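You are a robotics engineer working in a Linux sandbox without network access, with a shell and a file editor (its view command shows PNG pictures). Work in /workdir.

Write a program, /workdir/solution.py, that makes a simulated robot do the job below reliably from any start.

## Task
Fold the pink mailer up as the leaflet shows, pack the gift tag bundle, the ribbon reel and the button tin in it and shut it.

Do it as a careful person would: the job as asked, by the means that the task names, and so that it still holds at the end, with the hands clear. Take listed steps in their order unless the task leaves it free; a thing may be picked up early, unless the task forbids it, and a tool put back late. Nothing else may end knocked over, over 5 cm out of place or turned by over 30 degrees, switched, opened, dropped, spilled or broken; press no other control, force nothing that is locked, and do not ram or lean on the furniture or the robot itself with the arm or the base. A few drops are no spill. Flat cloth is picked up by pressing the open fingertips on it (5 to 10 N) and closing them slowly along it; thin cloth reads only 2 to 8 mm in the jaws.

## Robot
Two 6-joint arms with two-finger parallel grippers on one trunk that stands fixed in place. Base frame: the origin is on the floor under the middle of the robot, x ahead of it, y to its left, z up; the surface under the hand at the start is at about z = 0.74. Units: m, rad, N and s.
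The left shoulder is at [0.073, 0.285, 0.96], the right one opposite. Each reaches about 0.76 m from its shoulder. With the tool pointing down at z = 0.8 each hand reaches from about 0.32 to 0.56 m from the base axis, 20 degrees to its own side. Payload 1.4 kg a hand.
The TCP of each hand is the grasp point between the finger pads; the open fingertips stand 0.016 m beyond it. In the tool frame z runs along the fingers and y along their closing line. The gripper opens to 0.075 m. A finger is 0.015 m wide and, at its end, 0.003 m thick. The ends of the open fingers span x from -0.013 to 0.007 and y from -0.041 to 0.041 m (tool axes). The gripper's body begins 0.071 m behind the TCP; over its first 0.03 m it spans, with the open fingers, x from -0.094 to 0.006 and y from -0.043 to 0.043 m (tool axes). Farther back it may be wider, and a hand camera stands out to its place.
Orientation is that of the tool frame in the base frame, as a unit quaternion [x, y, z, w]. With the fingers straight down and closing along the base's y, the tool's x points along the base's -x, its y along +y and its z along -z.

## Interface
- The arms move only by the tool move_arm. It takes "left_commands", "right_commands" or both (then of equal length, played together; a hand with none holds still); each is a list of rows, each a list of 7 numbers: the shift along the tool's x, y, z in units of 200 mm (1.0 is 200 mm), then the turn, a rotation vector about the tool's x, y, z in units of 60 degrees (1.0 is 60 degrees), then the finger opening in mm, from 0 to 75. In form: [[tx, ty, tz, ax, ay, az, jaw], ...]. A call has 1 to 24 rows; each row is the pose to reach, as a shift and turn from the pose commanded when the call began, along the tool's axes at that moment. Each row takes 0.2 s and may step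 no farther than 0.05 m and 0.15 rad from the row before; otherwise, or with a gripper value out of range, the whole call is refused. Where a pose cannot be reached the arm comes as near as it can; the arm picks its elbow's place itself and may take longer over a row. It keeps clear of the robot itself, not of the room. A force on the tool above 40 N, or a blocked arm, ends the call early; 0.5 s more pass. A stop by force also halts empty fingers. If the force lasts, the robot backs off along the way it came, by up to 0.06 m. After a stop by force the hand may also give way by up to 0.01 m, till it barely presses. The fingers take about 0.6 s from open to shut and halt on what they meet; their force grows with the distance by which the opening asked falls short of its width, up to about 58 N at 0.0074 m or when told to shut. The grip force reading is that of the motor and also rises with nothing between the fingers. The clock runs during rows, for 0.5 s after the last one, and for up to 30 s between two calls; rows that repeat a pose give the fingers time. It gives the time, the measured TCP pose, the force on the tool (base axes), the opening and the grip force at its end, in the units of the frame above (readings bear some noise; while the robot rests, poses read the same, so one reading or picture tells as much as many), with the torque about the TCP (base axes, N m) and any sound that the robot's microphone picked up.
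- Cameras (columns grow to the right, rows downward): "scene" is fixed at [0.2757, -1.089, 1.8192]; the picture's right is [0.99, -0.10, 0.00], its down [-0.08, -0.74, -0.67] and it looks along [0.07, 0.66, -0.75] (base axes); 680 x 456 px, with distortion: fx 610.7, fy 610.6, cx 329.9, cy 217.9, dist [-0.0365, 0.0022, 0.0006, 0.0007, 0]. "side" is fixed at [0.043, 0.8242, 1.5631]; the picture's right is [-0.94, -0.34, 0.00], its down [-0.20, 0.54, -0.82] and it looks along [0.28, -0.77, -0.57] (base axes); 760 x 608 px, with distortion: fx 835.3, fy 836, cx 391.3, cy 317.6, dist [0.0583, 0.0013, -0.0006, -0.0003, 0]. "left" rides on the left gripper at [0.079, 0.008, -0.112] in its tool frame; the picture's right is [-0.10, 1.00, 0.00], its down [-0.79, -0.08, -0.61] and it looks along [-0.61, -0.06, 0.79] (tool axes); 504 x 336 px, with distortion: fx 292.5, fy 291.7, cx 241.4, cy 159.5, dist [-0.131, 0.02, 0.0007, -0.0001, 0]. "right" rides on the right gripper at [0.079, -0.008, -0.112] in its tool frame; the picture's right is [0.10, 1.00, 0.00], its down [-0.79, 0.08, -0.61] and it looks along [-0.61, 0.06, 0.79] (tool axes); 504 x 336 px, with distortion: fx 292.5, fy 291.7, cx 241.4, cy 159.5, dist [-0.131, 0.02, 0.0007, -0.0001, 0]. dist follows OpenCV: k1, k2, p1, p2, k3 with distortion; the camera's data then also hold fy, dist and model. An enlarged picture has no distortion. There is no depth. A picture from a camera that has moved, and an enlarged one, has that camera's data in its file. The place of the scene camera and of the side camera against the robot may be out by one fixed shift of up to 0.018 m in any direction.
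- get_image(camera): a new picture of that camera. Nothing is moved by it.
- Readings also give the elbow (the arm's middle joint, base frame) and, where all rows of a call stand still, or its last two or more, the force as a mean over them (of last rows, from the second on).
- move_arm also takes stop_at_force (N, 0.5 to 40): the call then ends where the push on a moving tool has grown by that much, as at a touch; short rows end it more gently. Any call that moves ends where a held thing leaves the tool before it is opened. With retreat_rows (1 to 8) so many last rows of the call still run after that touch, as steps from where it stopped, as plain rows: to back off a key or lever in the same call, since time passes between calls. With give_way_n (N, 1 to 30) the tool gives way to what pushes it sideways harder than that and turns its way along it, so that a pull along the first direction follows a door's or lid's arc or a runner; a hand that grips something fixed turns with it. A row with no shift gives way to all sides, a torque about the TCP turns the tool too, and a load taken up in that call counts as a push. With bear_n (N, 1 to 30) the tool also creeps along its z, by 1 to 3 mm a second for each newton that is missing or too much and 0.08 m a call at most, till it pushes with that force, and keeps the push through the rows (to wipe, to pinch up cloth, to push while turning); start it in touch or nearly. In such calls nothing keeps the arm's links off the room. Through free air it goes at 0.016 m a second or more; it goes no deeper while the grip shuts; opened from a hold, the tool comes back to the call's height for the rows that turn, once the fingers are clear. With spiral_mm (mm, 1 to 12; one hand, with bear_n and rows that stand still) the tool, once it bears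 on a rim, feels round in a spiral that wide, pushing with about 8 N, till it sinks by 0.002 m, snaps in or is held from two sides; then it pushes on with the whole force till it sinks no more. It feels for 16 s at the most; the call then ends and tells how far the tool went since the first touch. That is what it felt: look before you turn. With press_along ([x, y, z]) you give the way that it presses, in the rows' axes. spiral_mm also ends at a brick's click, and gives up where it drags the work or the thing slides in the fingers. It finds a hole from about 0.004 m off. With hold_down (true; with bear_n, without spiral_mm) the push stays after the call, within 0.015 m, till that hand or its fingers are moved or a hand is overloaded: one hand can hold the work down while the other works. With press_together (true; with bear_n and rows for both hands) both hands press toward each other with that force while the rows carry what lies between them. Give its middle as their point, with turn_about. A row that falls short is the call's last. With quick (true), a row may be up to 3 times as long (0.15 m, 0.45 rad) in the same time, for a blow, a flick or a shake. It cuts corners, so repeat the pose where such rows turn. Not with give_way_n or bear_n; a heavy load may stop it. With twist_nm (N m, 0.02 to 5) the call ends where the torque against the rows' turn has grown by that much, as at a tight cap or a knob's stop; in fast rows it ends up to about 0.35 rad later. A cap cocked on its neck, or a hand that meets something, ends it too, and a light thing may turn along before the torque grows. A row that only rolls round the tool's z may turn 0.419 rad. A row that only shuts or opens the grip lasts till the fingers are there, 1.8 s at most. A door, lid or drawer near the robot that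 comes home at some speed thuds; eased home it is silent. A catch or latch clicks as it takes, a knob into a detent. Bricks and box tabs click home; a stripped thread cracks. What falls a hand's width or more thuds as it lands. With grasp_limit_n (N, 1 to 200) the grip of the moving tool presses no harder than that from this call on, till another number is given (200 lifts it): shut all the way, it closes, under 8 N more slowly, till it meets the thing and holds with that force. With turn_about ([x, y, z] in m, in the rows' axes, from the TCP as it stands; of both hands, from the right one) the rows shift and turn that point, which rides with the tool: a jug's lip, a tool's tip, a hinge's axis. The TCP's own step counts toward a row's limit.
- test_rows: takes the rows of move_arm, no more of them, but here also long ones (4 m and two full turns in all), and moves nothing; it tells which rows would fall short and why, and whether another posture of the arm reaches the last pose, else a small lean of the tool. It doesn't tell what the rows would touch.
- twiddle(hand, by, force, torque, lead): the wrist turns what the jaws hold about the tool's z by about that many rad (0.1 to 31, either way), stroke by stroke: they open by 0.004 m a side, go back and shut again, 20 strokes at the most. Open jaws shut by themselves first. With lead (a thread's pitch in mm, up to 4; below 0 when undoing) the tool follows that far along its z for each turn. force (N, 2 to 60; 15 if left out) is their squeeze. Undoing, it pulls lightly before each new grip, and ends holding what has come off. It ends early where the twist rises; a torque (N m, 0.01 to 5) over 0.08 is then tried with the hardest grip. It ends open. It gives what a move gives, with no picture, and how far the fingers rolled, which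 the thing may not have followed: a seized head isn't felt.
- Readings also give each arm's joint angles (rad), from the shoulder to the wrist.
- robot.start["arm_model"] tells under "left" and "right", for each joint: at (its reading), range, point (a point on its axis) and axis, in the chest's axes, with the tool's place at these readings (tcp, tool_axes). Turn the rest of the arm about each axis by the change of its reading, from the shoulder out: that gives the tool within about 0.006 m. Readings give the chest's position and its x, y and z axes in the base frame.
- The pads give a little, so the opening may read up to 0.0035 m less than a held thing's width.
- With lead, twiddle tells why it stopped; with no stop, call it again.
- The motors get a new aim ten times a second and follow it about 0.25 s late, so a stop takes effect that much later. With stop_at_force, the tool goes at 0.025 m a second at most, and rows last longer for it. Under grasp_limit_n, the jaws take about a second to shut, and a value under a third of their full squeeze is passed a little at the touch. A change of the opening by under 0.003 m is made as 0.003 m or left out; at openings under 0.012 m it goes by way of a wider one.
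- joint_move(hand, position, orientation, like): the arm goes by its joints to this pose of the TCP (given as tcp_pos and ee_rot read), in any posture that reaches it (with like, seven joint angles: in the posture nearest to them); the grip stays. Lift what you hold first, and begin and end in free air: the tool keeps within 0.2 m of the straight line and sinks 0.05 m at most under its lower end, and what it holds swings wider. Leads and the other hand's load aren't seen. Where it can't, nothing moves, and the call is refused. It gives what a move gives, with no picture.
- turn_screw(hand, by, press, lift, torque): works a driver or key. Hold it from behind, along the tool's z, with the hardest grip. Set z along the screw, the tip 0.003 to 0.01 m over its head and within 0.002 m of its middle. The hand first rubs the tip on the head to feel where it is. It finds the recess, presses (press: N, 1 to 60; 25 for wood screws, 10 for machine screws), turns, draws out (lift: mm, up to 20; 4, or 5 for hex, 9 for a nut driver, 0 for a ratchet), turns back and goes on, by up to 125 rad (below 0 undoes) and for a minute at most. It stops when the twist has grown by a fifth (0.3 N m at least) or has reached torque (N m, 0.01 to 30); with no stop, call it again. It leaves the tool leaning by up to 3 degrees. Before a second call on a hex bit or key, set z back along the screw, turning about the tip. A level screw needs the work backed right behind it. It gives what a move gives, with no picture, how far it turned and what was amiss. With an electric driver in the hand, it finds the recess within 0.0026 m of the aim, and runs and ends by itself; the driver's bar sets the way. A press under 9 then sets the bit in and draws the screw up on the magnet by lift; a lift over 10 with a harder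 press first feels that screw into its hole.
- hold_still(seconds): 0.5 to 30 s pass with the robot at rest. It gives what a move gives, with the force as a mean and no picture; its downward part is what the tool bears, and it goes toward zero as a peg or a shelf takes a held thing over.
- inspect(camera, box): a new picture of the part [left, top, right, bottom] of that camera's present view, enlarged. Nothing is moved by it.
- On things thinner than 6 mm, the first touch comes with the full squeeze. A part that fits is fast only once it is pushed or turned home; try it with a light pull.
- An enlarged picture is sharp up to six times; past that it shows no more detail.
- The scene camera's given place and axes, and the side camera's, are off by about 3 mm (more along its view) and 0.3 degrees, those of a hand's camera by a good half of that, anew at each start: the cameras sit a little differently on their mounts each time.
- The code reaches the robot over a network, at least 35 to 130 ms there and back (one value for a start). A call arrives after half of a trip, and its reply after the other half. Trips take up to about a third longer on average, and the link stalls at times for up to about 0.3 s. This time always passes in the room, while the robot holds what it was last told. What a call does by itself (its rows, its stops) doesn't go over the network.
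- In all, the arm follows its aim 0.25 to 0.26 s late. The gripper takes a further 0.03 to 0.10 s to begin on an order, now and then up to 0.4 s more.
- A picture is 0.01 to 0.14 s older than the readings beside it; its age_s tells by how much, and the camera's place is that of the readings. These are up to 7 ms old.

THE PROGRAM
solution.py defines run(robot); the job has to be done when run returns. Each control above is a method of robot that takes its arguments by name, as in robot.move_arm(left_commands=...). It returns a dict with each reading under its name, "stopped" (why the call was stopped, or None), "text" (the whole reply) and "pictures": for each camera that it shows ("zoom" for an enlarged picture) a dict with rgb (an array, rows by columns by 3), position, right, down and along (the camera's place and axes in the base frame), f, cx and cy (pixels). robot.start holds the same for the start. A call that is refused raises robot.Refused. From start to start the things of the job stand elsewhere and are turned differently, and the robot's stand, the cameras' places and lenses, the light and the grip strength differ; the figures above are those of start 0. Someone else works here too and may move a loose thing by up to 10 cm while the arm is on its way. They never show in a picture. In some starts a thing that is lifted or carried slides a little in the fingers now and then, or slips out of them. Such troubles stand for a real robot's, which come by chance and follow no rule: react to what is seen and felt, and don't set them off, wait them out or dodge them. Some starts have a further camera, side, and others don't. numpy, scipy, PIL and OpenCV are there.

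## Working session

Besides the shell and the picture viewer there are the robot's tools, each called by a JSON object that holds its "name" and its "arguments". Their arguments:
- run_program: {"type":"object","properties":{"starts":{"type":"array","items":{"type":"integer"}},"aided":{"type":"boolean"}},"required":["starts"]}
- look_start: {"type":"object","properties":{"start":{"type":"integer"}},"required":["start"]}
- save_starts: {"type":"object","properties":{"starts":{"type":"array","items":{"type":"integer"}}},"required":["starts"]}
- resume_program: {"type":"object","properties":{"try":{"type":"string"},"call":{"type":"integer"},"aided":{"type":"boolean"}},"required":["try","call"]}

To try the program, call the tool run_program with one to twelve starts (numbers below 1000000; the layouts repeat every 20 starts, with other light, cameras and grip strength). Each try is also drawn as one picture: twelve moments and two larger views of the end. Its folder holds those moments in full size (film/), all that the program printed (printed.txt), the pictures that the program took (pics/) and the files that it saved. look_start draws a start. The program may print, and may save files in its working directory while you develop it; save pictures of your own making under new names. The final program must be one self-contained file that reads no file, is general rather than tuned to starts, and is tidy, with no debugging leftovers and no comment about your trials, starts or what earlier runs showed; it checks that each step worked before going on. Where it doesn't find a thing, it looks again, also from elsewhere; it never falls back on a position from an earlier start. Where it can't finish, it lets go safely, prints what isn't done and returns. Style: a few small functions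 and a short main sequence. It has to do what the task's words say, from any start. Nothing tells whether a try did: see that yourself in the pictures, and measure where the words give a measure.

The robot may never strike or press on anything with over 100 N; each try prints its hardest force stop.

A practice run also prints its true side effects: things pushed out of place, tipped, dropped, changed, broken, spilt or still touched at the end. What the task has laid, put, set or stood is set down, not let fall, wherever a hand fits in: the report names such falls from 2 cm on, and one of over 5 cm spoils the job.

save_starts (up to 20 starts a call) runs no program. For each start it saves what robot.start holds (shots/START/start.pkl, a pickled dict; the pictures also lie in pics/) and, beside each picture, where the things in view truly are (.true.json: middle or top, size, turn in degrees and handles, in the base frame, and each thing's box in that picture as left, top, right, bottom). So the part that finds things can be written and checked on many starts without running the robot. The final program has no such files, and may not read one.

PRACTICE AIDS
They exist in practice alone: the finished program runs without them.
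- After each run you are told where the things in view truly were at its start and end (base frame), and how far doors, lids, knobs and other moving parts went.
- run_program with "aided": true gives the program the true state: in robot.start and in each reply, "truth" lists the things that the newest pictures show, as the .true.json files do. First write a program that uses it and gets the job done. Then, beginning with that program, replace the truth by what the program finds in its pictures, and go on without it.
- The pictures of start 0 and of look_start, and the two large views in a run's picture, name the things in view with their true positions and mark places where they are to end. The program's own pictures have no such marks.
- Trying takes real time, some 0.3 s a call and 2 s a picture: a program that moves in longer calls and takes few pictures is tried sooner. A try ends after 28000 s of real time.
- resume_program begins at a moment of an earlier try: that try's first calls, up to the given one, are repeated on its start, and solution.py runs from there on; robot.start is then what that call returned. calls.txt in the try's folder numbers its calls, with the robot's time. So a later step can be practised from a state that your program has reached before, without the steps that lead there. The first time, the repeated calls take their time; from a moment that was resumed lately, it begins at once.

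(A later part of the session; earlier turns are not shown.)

```bash
cd /workdir; cat dev/cal.py; ls runs | tail -15
```

```text
def easy(arm, p, yaw=0, lean=0):
    """The fingertip at p, leaning away from the shoulder by lean degrees, or more where the reach asks for it."""
    out = np.r_[(p - arm.points[0])[:2], 0]
    lean = np.clip((np.linalg.norm(out) + 0.5 * (p[2] - TABLE) - 0.44) / 0.0042, lean, 55)
    return pose(p, rot(np.cross(out, Z), lean) @ rot(Z, yaw) @ DOWN)


class Eyes:
    """The cameras, and what their pictures of the flat blank tell about the arms' true joint angles."""

    FAR = (0.025, 0.016, 0.01, 0.006, 0.004, 0.002, 0.002)

    def __init__(self, rig):
        self.rig = rig
        self.fixed = {k: prepared(c, np.eye(4), None) for k, c in rig.robot.start['pictures'].items() if k not in SIDES}
        self.shift = {k: np.eye(4) for k in self.fixed}
        self.doubt = (0.012, 0.006)
        self.views, self.places = [], []

    def hand(self, arm, doubt=(0.002, 0.008)):
        cam = self.rig.robot.get_image(camera=arm.side)['pictures'][arm.side]
        return prepared(cam, arm.true(arm.q) @ arm.mount @ inv(arm.read), doubt)

    def zooms(self, B, angles):
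        """Enlarged pictures of the mailer from the fixed cameras."""
        P = np.concatenate([app(B @ T, RIMS[name][0]) for name, T in frames(angles).items()])
        cams = {}
        for name, cam in self.fixed.items():
            u = project(carried(cam, self.shift[name]), P)
            box = np.array([u.min(0) - 20, u.max(0) + 20]).clip(0, cam['red'].shape[::-1])
            if np.ptp(box, axis=0).min() > 50:
                cam = self.rig.robot.inspect(camera=name, box=[int(x) for x in box.ravel()])['pictures']['zoom']
                cams[name] = prepared(cam, self.shift[name], self.doubt)
        return cams

    def around(self):
        whole = [prepared(self.rig.robot.get_image(camera=k)['pictures'][k], T, self.doubt) for k, T in self.shift.items()]
        return whole + [self.hand(a) for a in self.rig.arms]

    def close(self, B, angles):
        return [*self.zooms(B, angles).values()] + [self.hand(a) for a in self.rig.arms]

    def measure(self, B, angles, before, loose):
        """The mailer's place and folds. The search starts from what is expected, then from folds partway
        back to those before, then from wherever the mailer has got to."""
        def attempt(B, s):
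            guess = {h: a + s * (before[h] - a) * (h in unsure) for h, a in angles.items()}
            if all(gap(B, P)[0] > 0.003 or max(abs(guess[h] - g[h]) for h in g) > 5 for P, g in tried):
                tried.append((B, guess))
                place, now, _, _, share = fit_mailer(cams, B, guess, loose, reaches=self.FAR[1:])
                counts = np.array([tally(share, h) for h in ('base', *unsure)])
                surprise = sum(abs(now[h] - angles[h]) / loose[h] for h in unsure)
                fits.append((np.dot(counts[0], [1.4, -0.4]) - 10 * surprise, min((counts[:, 0] + 5) / (counts[:, 1] + 5)), place, now))
        cams, tried, fits, unsure = self.close(B, angles), [], [], [h for h in loose if loose[h] > 5]
        for moved in (False, True):
            for s in (0, 0.25, 0.5, 0.75, 1, -0.25):
                attempt(B, s)
            _, share, place, now = max(fits, key=lambda f: f[0])
            if share > 0.45 or moved:
                return place, now
            B = find_mailer(self.around(), now, B)
            cams, tried, fits = self.close(B, now), [], []
            attempt(place, 0)

    def against_blank(self, cam, B, keep_turn=False):
        """The correction of a camera that makes its picture show the flat blank at B, and how sure it is; or None."""
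        found = find_mailer([cam], {}, B)
        for guess, tilt in ((B, 0), (pose(found[:3, 3], B[:3, :3]) if keep_turn else found, 0), (B, -4), (B, 4)):
            T = about(cam['position'], rot(cam['right'], tilt))
            _, _, (shift,), info, share = fit_mailer([carried(cam, T)], guess, {}, {}, (1e-6, 1e-6), self.FAR)
            good, every = tally(share)
            if good > 50 and good > 0.55 * every:
                turn = np.kron(np.eye(2), guess[:3, :3])
                return B @ inv(guess) @ shift @ T, turn.T @ np.linalg.inv(info)[3:, 3:] @ turn
        return None

    def sight(self, arm):
        """Notes where the hand's camera truly is against the flat blank."""
        cam, B = self.hand(arm, (0.015, 0.06)), self.places[-1]
        seen = self.against_blank(cam, B)
        if seen:
            shift, doubt = inv(B) @ seen[0], seen[1] + np.diag(np.repeat([0.0007, 0.003], 3) ** 2)
            self.views.append((arm, arm.q, len(self.places) - 1, shift @ arm.true(arm.q) @ arm.mount,
                               app(shift, cam['position']), np.linalg.inv(np.linalg.cholesky(doubt))))

    def calibrate(self):
        """Finds the joints' offsets, the cameras' seats and the blank's places that best explain all sights; gives each sight's misfit."""
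        arms, start = self.rig.arms, list(self.places)
        sigma = np.r_[np.tile(np.r_[0.01, 0.012, 0.012, 0.05, 0.04, 0.03, 0.012, 0.012, 0.008, [0.0016] * 3, [0.003] * 3], 2),
                      np.tile([0.03, 0.03, 0.1], len(start))]

        def misfit(x):
            x = x * sigma
            for arm, part in zip(arms, x[:30].reshape(2, 15)):
                arm.offset, arm.seat, arm.mount = part[:6], part[6:9], nudge(part[9:], np.array([0.079, 0, -0.112]))
            self.places = [nudge(np.r_[d[:2], 0, 0, 0, d[2]], B[:3, 3]) @ B for d, B in zip(x[30:].reshape(-1, 3), start)]
            out = [x / sigma]
            for arm, q, k, T, pivot, weight in self.views:
                D = inv(self.places[k]) @ arm.true(q) @ arm.mount @ inv(T)
                out.append(weight @ np.r_[app(D, pivot) - pivot, logm(D)])
            return np.concatenate(out)
        rest = misfit(least_squares(misfit, np.zeros(len(sigma)), loss='soft_l1', f_scale=2).x)
        for arm in arms:
            arm.goal = arm.tip()
        return np.sqrt((rest[len(sigma):].reshape(-1, 6) ** 2).mean(1))

    def survey(self, B, views):
        """Looks at the flat blank from several sides with both hands, sets all cameras right by it and gives its place."""
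        self.places.append(B)
        for p, yaw, lean, inward in views:
            centre = np.r_[max(B[0, 3], 0.36), B[1:3, 3]]
            poses = {a: easy(a, centre + np.multiply(p, [1, a.sign, 1]) / 1000, yaw * a.sign, lean) for a in self.rig.arms}
            self.rig.move({a: about(T[:3, 3], rot(X, -inward * a.sign)) @ T for a, T in poses.items()}, free=True)
            old = len(self.views)
            for a in self.rig.arms:
                self.sight(a)
            if self.calibrate()[old:].max(initial=0) > 5:
                self.places.append(self.places[-1])
                self.views[old:] = [(*v[:2], len(self.places) - 1, *v[3:]) for v in self.views[old:]]
                if self.calibrate()[old:].max() > 5:
                    del self.views[old:], self.places[-1]
                    self.calibrate()
            B = self.places[-1]
        return B

    def align(self, B):
        """Sets the fixed cameras right by the flat blank at B."""
        self.doubt = (0.012, 0.006)
        for name, cam in self.zooms(B, {}).items():
            seen = self.against_blank(cam, B, keep_turn=True)
            if seen:
                self.shift[name] = seen[0] @ self.shift[name]
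        self.doubt = (0.001, 0.001)
090_start158
091_start158
092_start158
093_start147
093_start149
093_start160
093_start161
093_start163
093_start166
093_start167
093_start168
093_start170
093_start175
093_start176
093_start178
```

```bash
cd /workdir; for s in 176 168; do echo == $s; sed -n '/CK ck4_.* pack/,$p' runs/093_start$s/log.txt | cut -c1-200 | head -90; done
```

```text
== 176
 331 CK ck4_331 pack the things t=448
 338 look hold/look (422.5 -3.1 -41.1) err(-0.4 -0.3 -0.1) back=89/89
 345 look pack/look (422.7 -3.6 -41.0) err(0.1 -0.5 -0.0)
 345 CK ck4_345 stow t=463
 350 thing find tag 0.91 (480.0 334.0 -63.0) (475.0 336.0 -64) z8
 350 thing find reel 0.70 False (420.0 -431.0 16) z8
 350 thing find tin 0.87 (576.0 -377.0 0.0) (571.0 -375.0 -22) z8
 352 thing sight tag 0.86 (477.0 345.0 -66.0) (475.0 336.0 -64) z8
 359 ~put_in:1570 L (-10 -5 78) e(0 -5 -2) F(-0 -0 -0) w36.0
 360 ~put_in:1570 L (-11 -1 79) e(-1 -1 -1) F(6 -1 -2) w36.0
 361 ~put_in:1570 L (-10 0 79) e(0 0 -1) F(0 -1 -4) w36.0
 362 ~put_in:1571 L (-3 -1 30) e(1 -1 3) F(-6 -1 2) w36.0
 363 ~put_in:1571 L (-5 -1 25) e(-1 -1 -2) F(-6 -1 3) w36.0
 364 ~put_in:1571 L (-3 0 27) e(1 0 -0) F(2 -0 -3) w36.0
 365 ~put_in:1573 L (1 -1 10) e(3 -1 4) F(-6 -1 4) w36.0
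 366 ~put_in:1573 L (0 0 10) e(2 0 3) F(-3 -1 4) w36.0
 367 ~put_in:1573 L (1 -0 10) e(3 -0 3) F(-8 -1 6) w36.0
 368 ~put_in:1574 L (-2 -0 5) e(-0 -0 -1) F(-4 -1 4) w43.0
 369 ~put_in:1576 L (-32 215 82) e(-2 0 2) F(-8 -5 1) w43.0
 374 look stow/look (423.4 -3.3 -41.2) err(-1.0 0.3 -0.2)
 376 covered 2500 tag(4 -2 11) reel(282 -323 8) tin(359 -182 8)
 377 CK ck4_377 stow t=513
 382 thing find reel 0.69 False (420.0 -431.0 16) z8
 382 thing find tin 0.87 (576.0 -377.0 0.0) (571.0 -375.0 -22) z8
 387 thing find reel 0.79 (417.0 -436.0 0.0) (420.0 -431.0 16) z8
 389 thing sight reel 0.90 (424.0 -435.0 0.0) (420.0 -431.0 16) z8
 395 ~put_in:1570 R (-9 41 80) e(1 1 0) F(-1 -9 -0) w49.0
 396 ~put_in:1571 R (-5 66 27) e(-1 -2 -0) F(-1 -11 0) w49.0
 397 ~put_in:1571 R (-5 70 28) e(-1 2 1) F(-1 -10 2) w49.0
 398 ~put_in:1571 R (-4 61 21) e(-0 -7 -6) F(0 10 -3) w49.0
 399 ~put_in:1573 R (-5 44 9) e(-3 4 2) F(-1 1 4) w49.0
 400 ~put_in:1573 R (-5 43 8) e(-3 3 2) F(-1 5 2) w49.0
 401 ~put_in:1573 R (-4 43 8) e(-2 3 2) F(-2 9 3) w49.0
 402 ~put_in:1574 R (-2 41 7) e(-0 1 0) F(-2 3 2) w56.0
 404 ~put_in:1576 R (-32 -218 77) e(-2 -3 -3) F(-1 5 -2) w56.0
 409 look stow/look (425.1 2.5 -41.1) err(-0.3 0.6 -0.1)
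 411 covered 4604 tag(7 -8 11) reel(-7 34 11) tin(363 -187 8)
 412 CK ck4_412 stow t=561
 417 thing find tin 0.87 (576.0 -377.0 0.0) (571.0 -375.0 -22) z8
 419 thing sight tin 0.95 (577.0 -380.0 0.0) (571.0 -375.0 -22) z8
 425 STOP put_in/carry stopped in row 7 (right hand): the held thing left the tool;
 425 ~put_in:1570 R (286 -193 51) e(0 0 0) F(0 1 0) w23.6
 426 ~put_in:1574 R (286 -193 51) e(-0 0 0) F(-0 0 -1) w53.6
 428 ~put_in:1576 R (-32 -219 82) e(-2 -4 2) F(-1 6 -2) w53.6
 441 look stow/look (367.5 99.6 -53.1) moved(-107.3 43.3 -12.0) err(-1.0 0.1 -0.1)
 443 covered 4680 tag(6 -8 11) reel(-8 34 11) tin(502 -142 8)
 444 CK ck4_444 stow t=600
 449 thing find tin 0.87 (556.0 -386.0 0.0) (552.0 -385.0 -7) z8
 451 thing sight tin 0.95 (557.0 -390.0 0.0) (552.0 -385.0 -7) z8
 458 HEARD put_in/carry right hand out of reach, approached as far as the arm can row 24 (row 24: the arm would meet the robot's body; short by 0.019 m and 0.017 
 465 HEARD back_off/jaws heard thud
 474 look pack/look (367.8 99.7 -53.0) err(-0.8 0.4 -0.0)
 476 covered 4712 tag(6 -8 11) reel(-8 34 11) tin(15 -216 -686)
 477 CK ck4_477 stow t=640
 482 thing find tin 0.36 False (199.0 -41.0 25) z-686
 487 thing find tin 0.26 False (199.0 -41.0 25) z-686
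 492 thing find tin 0.34 False (199.0 -41.0 25) z-686
 497 thing find tin 0.35 False (199.0 -41.0 25) z-686
 502 thing find tin 0.34 False (199.0 -41.0 25) z-686
 507 thing find tin 0.31 False (199.0 -41.0 25) z-686
 510 FAILED the button tin is not in sight @ pack/stow/find t=659 real=1245 flap=-0 tL=93 front=90 wL=-8 iL=86 lid=2 oL=90 tR=94 wR=1 back=90 iR=85 oR=90 base=0
== 168
 304 CK ck4_304 pack the things t=463
 316 look hold/look (422.2 -4.9 -40.9) moved(3.8 -3.9 -0.6) err(-1.5 0.0 0.2) back=89/89 tL=90/81
 322 look pack/look (422.1 -7.2 -40.6) err(0.6 -1.2 0.5) tL=90/81 iL=90/98
 322 CK ck4_322 stow t=475
 326 thing find tag 0.90 (622.0 285.0 -6.0) (633.0 280.0 -7) z8
 326 thing find reel 0.87 (518.0 -333.0 0.0) (522.0 -329.0 -81) z8
 326 thing find tin 0.90 (407.0 -334.0 0.0) (410.0 -328.0 -14) z8
 328 thing sight tag 0.80 (630.0 280.0 -6.0) (633.0 280.0 -7) z8
 335 ~put_in:1570 L (-11 -2 79) e(-1 -2 -1) F(-2 -1 -2) w35.7
 336 ~put_in:1570 L (-9 -1 80) e(1 -1 0) F(-3 0 -2) w35.7
 337 ~put_in:1571 L (-7 -3 26) e(-3 -3 -1) F(-7 -0 2) w35.7
 338 ~put_in:1571 L (-3 -1 27) e(1 -1 0) F(-6 -0 2) w35.7
 339 ~put_in:1573 L (0 -2 10) e(2 -2 4) F(-2 -1 5) w35.7
 340 ~put_in:1573 L (0 -1 10) e(2 -1 4) F(-1 -1 5) w35.7
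 341 ~put_in:1573 L (0 -1 10) e(2 -1 3) F(0 -1 6) w35.7
 342 ~put_in:1574 L (-4 -1 5) e(-2 -1 -2) F(-0 -0 4) w42.6
 343 ~put_in:1576 L (-29 214 82) e(1 -1 2) F(-7 -5 -1) w42.6
 347 look stow/look (423.0 -6.9 -40.6) err(0.4 0.5 0.5) tL=90/81 iL=90/98
 349 covered 2592 tag(-5 -0 11) reel(287 -179 8) tin(201 -252 8)
 350 CK ck4_350 stow t=521
 354 thing find reel 0.83 (517.0 -330.0 0.0) (522.0 -329.0 -81) z8
 354 thing find tin 0.90 (406.0 -332.0 0.0) (410.0 -328.0 -14) z8
 356 thing sight reel 0.88 (524.0 -334.0 0.0) (522.0 -329.0 -81) z8
 363 STOP put_in/carry stopped in row 22 (right hand): the held thing left the tool
 363 ~put_in:1570 R (-22 -99 81) e(0 0 0) F(1 -1 0) w24.9
 364 ~put_in:1574 R (-22 -99 81) e(-0 0 0) F(1 0 0) w56.0
 368 look stow/look (423.0 -7.5 -40.6) moved(0.4 -8.4 -0.0) err(0.8 0.0 0.5) tL=90/81 iL=90/98
 370 covered 2688 tag(-5 -0 11) reel(-19 -149 8) tin(201 -252 8)
 371 CK ck4_371 stow t=552
 375 thing find reel 0.78 False (311.0 -106.0 -36) z8
 375 thing find tin 0.89 (406.0 -332.0 0.0) (410.0 -328.0 -14) z8
 379 thing find reel 0.77 False (311.0 -106.0 -36) z8
 383 thing find reel 0.83 (309.0 -108.0 0.0) (311.0 -106.0 -36) z8
 385 thing sight reel 0.76 (315.0 -103.0 0.0) (311.0 -106.0 -36) z8
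 393 covered 9716 tag(105 -2 12) reel(210 -216 8) tin(125 -271 8)
 394 CK ck4_394 stow t=582
 398 thing find tin 0.89 (406.0 -332.0 0.0) (410.0 -328.0 -14) z8
 400 thing sight tin 0.92 (409.0 -333.0 0.0) (410.0 -328.0 -14) z8
 407 ~put_in:1570 R (-10 -42 82) e(0 -2 2) F(-1 -8 -1) w47.0
 408 ~put_in:1570 R (-10 -40 79) e(0 -0 -1) F(-1 -8 -0) w47.0
 409 ~put_in:1571 R (-6 -67 25) e(-2 1 -2) F(1 7 -3) w47.0
 410 ~put_in:1571 R (-4 -69 26) e(0 -1 -1) F(1 7 -3) w47.0
 411 ~put_in:1573 R (-2 -50 7) e(-0 2 1) F(-0 -3 3) w47.0
 412 ~put_in:1573 R (-1 -50 7) e(1 2 0) F(1 -1 2) w47.0
 413 ~put_in:1573 R (-1 -50 7) e(1 2 0) F(-0 -3 1) w47.0
 414 ~put_in:1574 R (-3 -58 5) e(-1 -5 -2) F(0 -2 1) w54.2
 415 ~put_in:1576 R (-31 -218 81) e(-1 -3 1) F(1 6 -2) w54.2
 425 look stow/look (544.1 -42.0 -18.5) moved(114.4 60.5 22.0) err(98.0 45.0 11.6) base=0/89 tL=90/81 iL=90/98
 427 covered 1716 tag(105 -7 13) reel(250 -229 8) tin(-19 -88 8)
 428 CK ck4_428 stow t=625
 432 thing find tin 0.90 (382.0 -52.0 0.0) (386.0 -47.0 35) z8
 441 look hold/look (532.3 -45.6 -32.3) moved(-10.0 -7.2 -13.8) err(102.0 22.8 0.8) base=0/90 front=110/90 back=94/90
 444 STOP hold/pinch stopped in row 4 (right hand): the arm was blocked (hand on 
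 464 look pack/look (538.9 -36.7 -34.8) moved(0.8 11.0 -2.4) err(101.7 0.4 0.3) base=0/90 front=110/91 tL=90/81 iL=90/98
 466 covered 432 tag(106 -7 12) reel(243 -251 8) tin(-18 -97 8)
 467 CK ck4_467 stow t=656
 471 thing find tin 0.90 (382.0 -52.0 0.0) (386.0 -47.0 35) z8
 473 thing sight tin 0.91 (390.0 -44.0 0.0) (386.0 -47.0 35) z8
 482 covered 460 tag(106 -7 12) reel(243 -251 8) tin(143 -339 8)
 483 CK ck4_483 stow t=680
 487 thing find tin 0.88 (377.0 -340.0 0.0) (379.0 -337.0 35) z8
 489 thing sight tin 0.90 (383.0 -342.0 0.0) (379.0 -337.0 35) z8
 495 ~put_in:1570 R (-7 -40 78) e(3 0 -2) F(-5 -9 -2) w47.3
 496 ~put_in:1570 R (-10 -43 80) e(-0 -3 0) F(1 -1 -4) w47.3
 497 ~put_in:1570 R (-10 -39 81) e(0 1 1) F(5 5 -1) w47.3
 498 ~put_in:1571 R (-3 -65 24) e(1 3 -3) F(5 9 -3) w47.3
 499 ~put_in:1571 R (-6 -70 27) e(-2 -2 -0) F(3 9 -3) w47.3
 500 ~put_in:1571 R (-3 -68 27) e(1 -0 0) F(2 5 -2) w47.3
 501 ~put_in:1573 R (2 -51 9) e(4 1 3) F(-3 -4 3) w47.3
 502 ~put_in:1573 R (1 -50 9) e(3 2 3) F(1 -2 3) w47.3
 503 ~put_in:1573 R (1 -50 9) e(3 2 3) F(3 3 3) w47.3
 504 ~put_in:1574 R (0 -51 9) e(2 1 2) F(3 3 3) w54.2
 505 ~put_in:1576 R (-30 -211 80) e(0 4 -0) F(4 6 -1) w54.2
 515 look stow/look (511.9 61.4 -24.7) moved(-78.1 73.2 10.0) err(55.5 0.0 31.4) base=0/90 front=111/91 tL=90/81 iL=90/98
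 516 HEARD pack/in_tray right hand out of reach, approached as far as the arm can row 12 (row 12: the arm would meet the other arm; short by 0.008 m and 0.0 rad)
 518 FAILED a move was cut short @ pack/in_tray/move/play t=722 real=1256 feR=89 iR=85 oR=90 front=91 tR=94 beR=89 back=90 wR=1 feL=89 lid=-0 iL=98 base=90
```

```bash
cd /workdir; ls runs/093_start168 | grep -v -e '^look' -e '^ck' -e '^thing' | head -30; grep -l 'put_in/carry stopped\|fetch.*left the tool' runs/*/log.txt; grep -h 'left the tool' runs/0[89]*/log.txt | awk '{print $2,$3}' | sort | uniq -c | sort -rn | head -20; cat runs/093_start168/printed.txt | head
```

```text
calls.txt
cover0349.pkl
cover0370.pkl
cover0393.pkl
cover0427.pkl
cover0466.pkl
cover0482.pkl
film
film.png
log.txt
pics
printed.txt
solution.py
runs/079_start117/log.txt
runs/093_start168/log.txt
runs/093_start176/log.txt
     53 STOP lock_tab/roll
      2 STOP put_in/carry
      1 STOP start_lid/fold_flap
      1 STOP shut/start_lid
      1 STOP roll/roll
      1 STOP lower_lid/descend
      1 STOP close/lower_lid
FAILED a move was cut short @ pack/in_tray/move/play
```

```bash
cd /workdir; for s in 149 178; do echo == $s; grep -n 'STOP\|HEARD\|CK\|REFUSED' runs/093_start$s/log.txt | cut -c1-190 | head -60; done; grep -c leant runs/093*/log.txt
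```

```text
== 149
24: 123 CK ck1_123 fold the front and back walls t=136
37: 233 CK ck1_233 raise_base t=266
49: 257 CK ck1_257 fold_front t=294
52: 271 CK ck1_271 fold_back t=334
55: 297 CK ck2_297 fold the ears t=379
67: 400 CK ck3_400 fold the side walls t=513
68: 400 CK ck3_400 fold_side t=513
77: 414 STOP lock_tab/roll stopped in row 6 (right hand): the held thing left the tool;
78: 415 STOP lock_tab/roll stopped in row 1 (right hand): the held thing left the tool;
84: 419 HEARD fold_side/lock_tab heard click
100: 460 CK ck3_460 fold_side t=590
105: 466 STOP lock_tab/roll stopped in row 6 (left hand): the held thing left the tool; 
110: 470 HEARD fold_side/lock_tab heard click
123: 485 CK ck4_485 pack the things t=629
126: 507 CK ck4_507 stow t=643
131: 519 CK ck4_519 stow t=665
145: 542 STOP put_in/jaws stopped in row 1 (left hand): the force on the tool passed its limit at 40 N (the readings are from after the stop); the commanded pose is now the measured one
148: 560 CK ck4_560 stow t=718
164: 590 CK ck4_590 stow t=763
176: 612 STOP put_in/jaws stopped in row 1 (right hand): the force on the tool passed its limit at 40 N (the readings are from after the stop); the commanded pose is now the measured one
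179: 631 CK ck5_631 fold the wings t=815
183: 646 CK ck5_646 fold_wing t=826
189: 681 CK ck5_681 fold_wing t=872
192: 705 CK ck6_705 shut the lid t=900
194: 714 CK ck6_714 start_lid t=922
206: 731 CK ck6_731 lower_lid t=950
221: 764 CK ck7_764 end t=987
== 178
15:  67 CK ck1_67 fold the front and back walls t=80
24: 139 CK ck1_139 raise_base t=158
42: 182 CK ck1_182 fold_front t=208
45: 195 CK ck1_195 fold_back t=245
48: 218 CK ck2_218 fold the ears t=288
60: 298 CK ck3_298 fold the side walls t=415
61: 298 CK ck3_298 fold_side t=415
70: 311 STOP lock_tab/roll stopped in row 6 (right hand): the held thing left the tool;
75: 315 HEARD fold_side/lock_tab heard click
91: 351 CK ck3_351 fold_side t=483
96: 357 STOP lock_tab/roll stopped in row 6 (left hand): the held thing left the tool; 
101: 361 HEARD fold_side/lock_tab heard click
113: 374 CK ck4_374 pack the things t=522
116: 386 CK ck4_386 stow t=533
127: 405 STOP put_in/jaws stopped in row 1 (left hand): the force on the tool passed its limit at 40 N (the readings are from after the stop); the commanded pose is now the measured one
130: 422 CK ck4_422 stow t=582
147: 453 CK ck4_453 stow t=631
161: 482 CK ck5_482 fold the wings t=677
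165: 495 CK ck5_495 fold_wing t=688
171: 533 CK ck5_533 fold_wing t=735
174: 548 CK ck6_548 shut the lid t=763
176: 557 CK ck6_557 start_lid t=782
188: 573 CK ck6_573 lower_lid t=809
203: 595 CK ck7_595 end t=844
runs/093_start147/log.txt:0
runs/093_start149/log.txt:0
runs/093_start160/log.txt:0
runs/093_start161/log.txt:0
runs/093_start163/log.txt:0
runs/093_start166/log.txt:4
runs/093_start167/log.txt:0
runs/093_start168/log.txt:0
runs/093_start170/log.txt:2
runs/093_start175/log.txt:0
runs/093_start176/log.txt:0
runs/093_start178/log.txt:0
```

```bash
cd /workdir; sed -n '123,179p' runs/093_start149/log.txt | cut -c1-150; sed -n '113,130p' runs/093_start178/log.txt | cut -c1-150; grep -h leant runs/093*/log.txt | cut -c1-200; grep -A12 -B8 'put_in/carry stopped' runs/079_start117/log.txt | cut -c1-150
```

```text
 485 CK ck4_485 pack the things t=629
 500 look hold/look (436.9 0.3 -40.3) err(-1.1 0.1 0.2) back=89/89 tL=90/82 iL=90/97
 507 look pack/look (437.9 0.1 -40.3) err(-0.2 0.6 0.2) tL=90/82 iL=90/97
 507 CK ck4_507 stow t=643
 512 thing find tag 0.90 (571.0 423.0 -75.0) (577.0 423.0 -75) z8
 512 thing find reel 0.84 (407.0 -334.0 0.0) (419.0 -330.0 -14) z8
 512 thing find tin 0.88 (500.0 -337.0 0.0) (513.0 -332.0 -154) z8
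 514 thing sight tag 0.84 (567.0 429.0 -75.0) (577.0 423.0 -75) z8
 519 CK ck4_519 stow t=665
 524 thing find tag 0.90 (473.0 257.0 -75.0) (484.0 253.0 -76) z8
 524 thing find reel 0.84 (409.0 -333.0 0.0) (419.0 -330.0 -14) z8
 524 thing find tin 0.89 (504.0 -336.0 0.0) (513.0 -332.0 -154) z8
 526 thing sight tag 0.87 (476.0 260.0 -75.0) (484.0 253.0 -76) z8
 533 ~put_in:1570 L (-10 -2 79) e(0 -2 -1) F(3 1 1) w35.9
 534 ~put_in:1570 L (-13 2 78) e(-3 2 -2) F(5 0 -4) w35.9
 535 ~put_in:1570 L (-8 -0 82) e(2 -0 2) F(-1 0 -3) w35.9
 536 ~put_in:1571 L (-4 -1 29) e(0 -1 2) F(-5 -0 2) w35.9
 537 ~put_in:1571 L (-2 1 28) e(2 1 1) F(-6 -0 3) w35.9
 538 ~put_in:1571 L (-7 -1 26) e(-3 -1 -1) F(-4 -1 1) w35.9
 539 ~put_in:1573 L (4 1 14) e(6 1 8) F(-5 -0 5) w35.9
 540 ~put_in:1573 L (4 0 14) e(6 0 8) F(-7 -0 6) w35.9
 541 ~put_in:1573 L (3 0 12) e(5 0 6) F(-8 0 7) w35.9
 542 STOP put_in/jaws stopped in row 1 (left hand): the force on the tool passed its limit at 40 N (the readings are from after the stop); the command
 557 look pack/look (437.9 -0.1 -40.2) err(-0.0 0.5 0.3) tL=90/82 iL=90/97
 559 covered 2636 tag(6 -1 11) reel(191 -269 8) tin(264 -210 8)
 560 CK ck4_560 stow t=718
 565 thing find reel 0.84 (408.0 -333.0 0.0) (419.0 -330.0 -14) z8
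 565 thing find tin 0.88 (502.0 -336.0 0.0) (513.0 -332.0 -154) z8
 567 thing sight reel 0.81 (410.0 -332.0 0.0) (419.0 -330.0 -14) z8
 572 ~put_in:1570 R (-8 43 81) e(2 3 1) F(-1 -11 -0) w48.8
 573 ~put_in:1570 R (-10 38 80) e(0 -2 0) F(0 -5 -0) w48.8
 574 ~put_in:1571 R (-5 66 27) e(-1 -2 -0) F(-1 -14 2) w48.8
 575 ~put_in:1571 R (-3 74 28) e(1 6 1) F(-1 -7 1) w48.8
 576 ~put_in:1571 R (-5 65 23) e(-1 -3 -4) F(2 9 -3) w48.8
 577 ~put_in:1573 R (-1 51 9) e(1 8 3) F(-0 3 3) w48.8
 578 ~put_in:1573 R (-1 49 9) e(1 6 2) F(1 4 3) w48.8
 579 ~put_in:1573 R (-1 49 9) e(1 6 2) F(0 6 2) w48.8
 580 ~put_in:1574 R (-2 47 8) e(0 4 1) F(0 7 2) w55.8
 582 ~put_in:1576 R (-31 -210 80) e(-1 5 0) F(-0 6 -2) w55.8
 587 look stow/look (443.2 5.0 -41.3) err(-0.0 0.7 0.2) tL=90/82 iL=90/97
 589 covered 4872 tag(7 -8 11) reel(-3 36 11) tin(267 -213 8)
 590 CK ck4_590 stow t=763
 595 thing find tin 0.89 (501.0 -335.0 0.0) (513.0 -332.0 -154) z8
 597 thing sight tin 0.89 (504.0 -336.0 0.0) (513.0 -332.0 -154) z8
 603 ~put_in:1570 R (-8 -40 81) e(2 -0 1) F(-2 -8 -0) w47.2
 604 ~put_in:1570 R (-10 -37 81) e(0 3 1) F(1 2 3) w47.2
 605 ~put_in:1570 R (-11 -42 79) e(-1 -2 -1) F(1 2 0) w47.2
 606 ~put_in:1571 R (-5 -64 26) e(-1 4 -1) F(-0 8 -3) w47.2
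 607 ~put_in:1571 R (-5 -70 27) e(-1 -2 -0) F(0 6 -2) w47.2
 608 ~put_in:1571 R (-4 -66 27) e(-0 2 -0) F(-2 -6 2) w47.2
 609 ~put_in:1573 R (-3 -47 16) e(-1 3 9) F(-1 -7 8) w47.2
 610 ~put_in:1573 R (2 -42 15) e(4 8 9) F(-2 -9 9) w47.2
 611 ~put_in:1573 R (-2 -42 15) e(-0 9 8) F(0 -2 10) w47.2
 612 STOP put_in/jaws stopped in row 1 (right hand): the force on the tool passed its limit at 40 N (the readings are from after the stop); the comman
 627 look pack/look (435.9 -8.8 -41.2) moved(3.7 -15.2 0.1) err(-1.6 0.8 0.3) tL=90/82 iL=90/97
 629 covered 6724 tag(8 3 11) reel(-2 46 11) tin(-4 -39 11)
 631 CK ck5_631 fold the wings t=815
 374 CK ck4_374 pack the things t=522
 380 look hold/look (401.7 0.2 -39.6) err(-1.0 0.4 0.1) back=89/89 tL=90/82
 386 look pack/look (400.8 -1.4 -39.8) err(0.2 0.6 -0.0) tL=90/82 iL=90/97
 386 CK ck4_386 stow t=533
 390 thing find tag 0.91 (356.0 302.0 141.0) (354.0 294.0 140) z8
 390 thing find reel 0.90 (380.0 -330.0 0.0) (367.0 -332.0 153) z8
 390 thing find tin 0.93 (270.0 -352.0 0.0) (258.0 -353.0 28) z8
 392 thing sight tag 0.89 (360.0 302.0 141.0) (354.0 294.0 140) z8
 399 ~put_in:1570 L (-8 -2 80) e(2 -2 -0) F(-8 2 1) w35.7
 400 ~put_in:1570 L (-12 1 79) e(-2 1 -1) F(1 1 -4) w35.7
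 401 ~put_in:1571 L (-4 1 27) e(0 1 0) F(-5 -0 2) w35.7
 402 ~put_in:1573 L (5 -2 14) e(7 -2 8) F(-4 0 6) w35.7
 403 ~put_in:1573 L (4 0 13) e(6 0 7) F(-4 -1 7) w35.7
 404 ~put_in:1573 L (4 0 13) e(6 0 6) F(-5 -1 8) w35.7
 405 STOP put_in/jaws stopped in row 1 (left hand): the force on the tool passed its limit at 40 N (the readings are from after the stop); the command
 419 look pack/look (404.4 -3.3 -39.8) moved(4.0 0.9 -0.0) err(-0.8 1.2 -0.1) tL=90/82 iL=90/97
 421 covered 2588 tag(-1 -2 11) reel(187 -267 8) tin(117 -353 8)
 422 CK ck4_422 stow t=582
 157 HEARD fold_front/bend the right forearm leant on something, up to 5 N 
 158 HEARD fold_front/bend the right forearm leant on something, up to 6 N 
 159 HEARD fold_front/bend the right forearm leant on something, up to 6 N 
 160 HEARD fold_front/bend the right forearm leant on something, up to 6 N 
 147 HEARD fold_front/bend the right forearm leant on something, up to 4 N 
 148 HEARD fold_front/bend the right forearm leant on something, up to 4 N 
```

```bash
cd /workdir; ls runs/093_start168/film runs/093_start168/pics | tail -60 | tr '\n' ' '; sed -n '380,396p' runs/093_start168/calls.txt | cut -c1-220; cat dev/mont.py dev/pics.py
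```

```text
484_right.json 484_right.png 499_zoom.json 499_zoom.png 500_left.json 500_left.png 501_right.json 501_right.png 502_scene.json 502_scene.png 503_left.json 503_left.png 504_right.json 504_right.png 505_zoom.json 505_zoom.png 506_left.json 506_left.png 507_right.json 507_right.png 509_right.json 509_right.png 512_scene.json 512_scene.png 513_left.json 513_left.png 514_right.json 514_right.png 516_right.json 516_right.png 525_right.json 525_right.png 528_scene.json 528_scene.png 529_left.json 529_left.png 530_right.json 530_right.png 532_right.json 532_right.png 550_zoom.json 550_zoom.png 551_left.json 551_left.png 552_right.json 552_right.png 553_scene.json 553_scene.png 554_left.json 554_left.png 555_right.json 555_right.png 556_zoom.json 556_zoom.png 557_left.json 557_left.png 558_right.json 558_right.png 561_scene.json 561_scene.png 380 562.0 s move_arm
381 562.0 s get_image
382 562.1 s get_image
383 562.2 s get_image
384 566.4 s move_arm
385 566.5 s get_image
386 567.9 s move_arm
387 568.8 s move_arm
388 570.0 s move_arm
389 570.8 s move_arm
390 575.4 s move_arm
391 577.5 s move_arm
392 580.6 s move_arm
393 580.7 s get_image
394 582.1 s move_arm
395 584.7 s move_arm
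396 584.8 s get_image
import sys,cv2,numpy as np
def mont(files,out,cols,scale=1.0,labels=None):
    ims=[cv2.imread(f) if isinstance(f,str) else f for f in files]
    h=max(i.shape[0] for i in ims);w=max(i.shape[1] for i in ims)
    rows=(len(ims)+cols-1)//cols
    M=np.zeros((rows*h,cols*w,3),np.uint8)
    for k,i in enumerate(ims):
        i=i.copy()
        if labels: cv2.putText(i,str(labels[k]),(5,20),0,0.7,(0,255,255),2)
        M[k//cols*h:k//cols*h+i.shape[0],k%cols*w:k%cols*w+i.shape[1]]=i
    M=cv2.resize(M,None,fx=scale,fy=scale,interpolation=cv2.INTER_AREA)
    cv2.imwrite(out,M)
if __name__=='__main__':
    mont(sys.argv[4:],sys.argv[1],int(sys.argv[2]),float(sys.argv[3]),[f.split('/')[-1][:-4] for f in sys.argv[4:]])
# python3 pics.py out.png height run:call,call ... : the pictures taken at those calls, one row per argument
import sys,cv2,glob,numpy as np
H=int(sys.argv[2]);rows=[]
for a in sys.argv[3:]:
    run,calls=a.split(':');d='/workdir/runs/%s/'%run
    n=[int(l.split()[0]) for l in open(d+'calls.txt') if l.split()[-1] in('inspect','get_image') and l[0].isdigit()]
    fs=sorted(f for f in glob.glob(d+'pics/*.png'));fs=fs[len(fs)-len(n):]
    ims=[cv2.imread(fs[n.index(int(c))]) for c in calls.split(',')]
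    r=np.hstack([cv2.resize(i,(i.shape[1]*H//i.shape[0],H),interpolation=cv2.INTER_AREA) for i in ims]).copy();cv2.putText(r,a,(3,14),0,.5,(0,255,255),1);rows.append(r)
W=max(r.shape[1] for r in rows)
cv2.imwrite(sys.argv[1],np.vstack([np.pad(r,((0,0),(0,W-r.shape[1]),(0,0))) for r in rows]))
```

```bash
cd /workdir/dev; python3 pics.py /tmp/a.png 380 093_start168:373,381,385 093_start168:393,396
```

```text
(no output)
```

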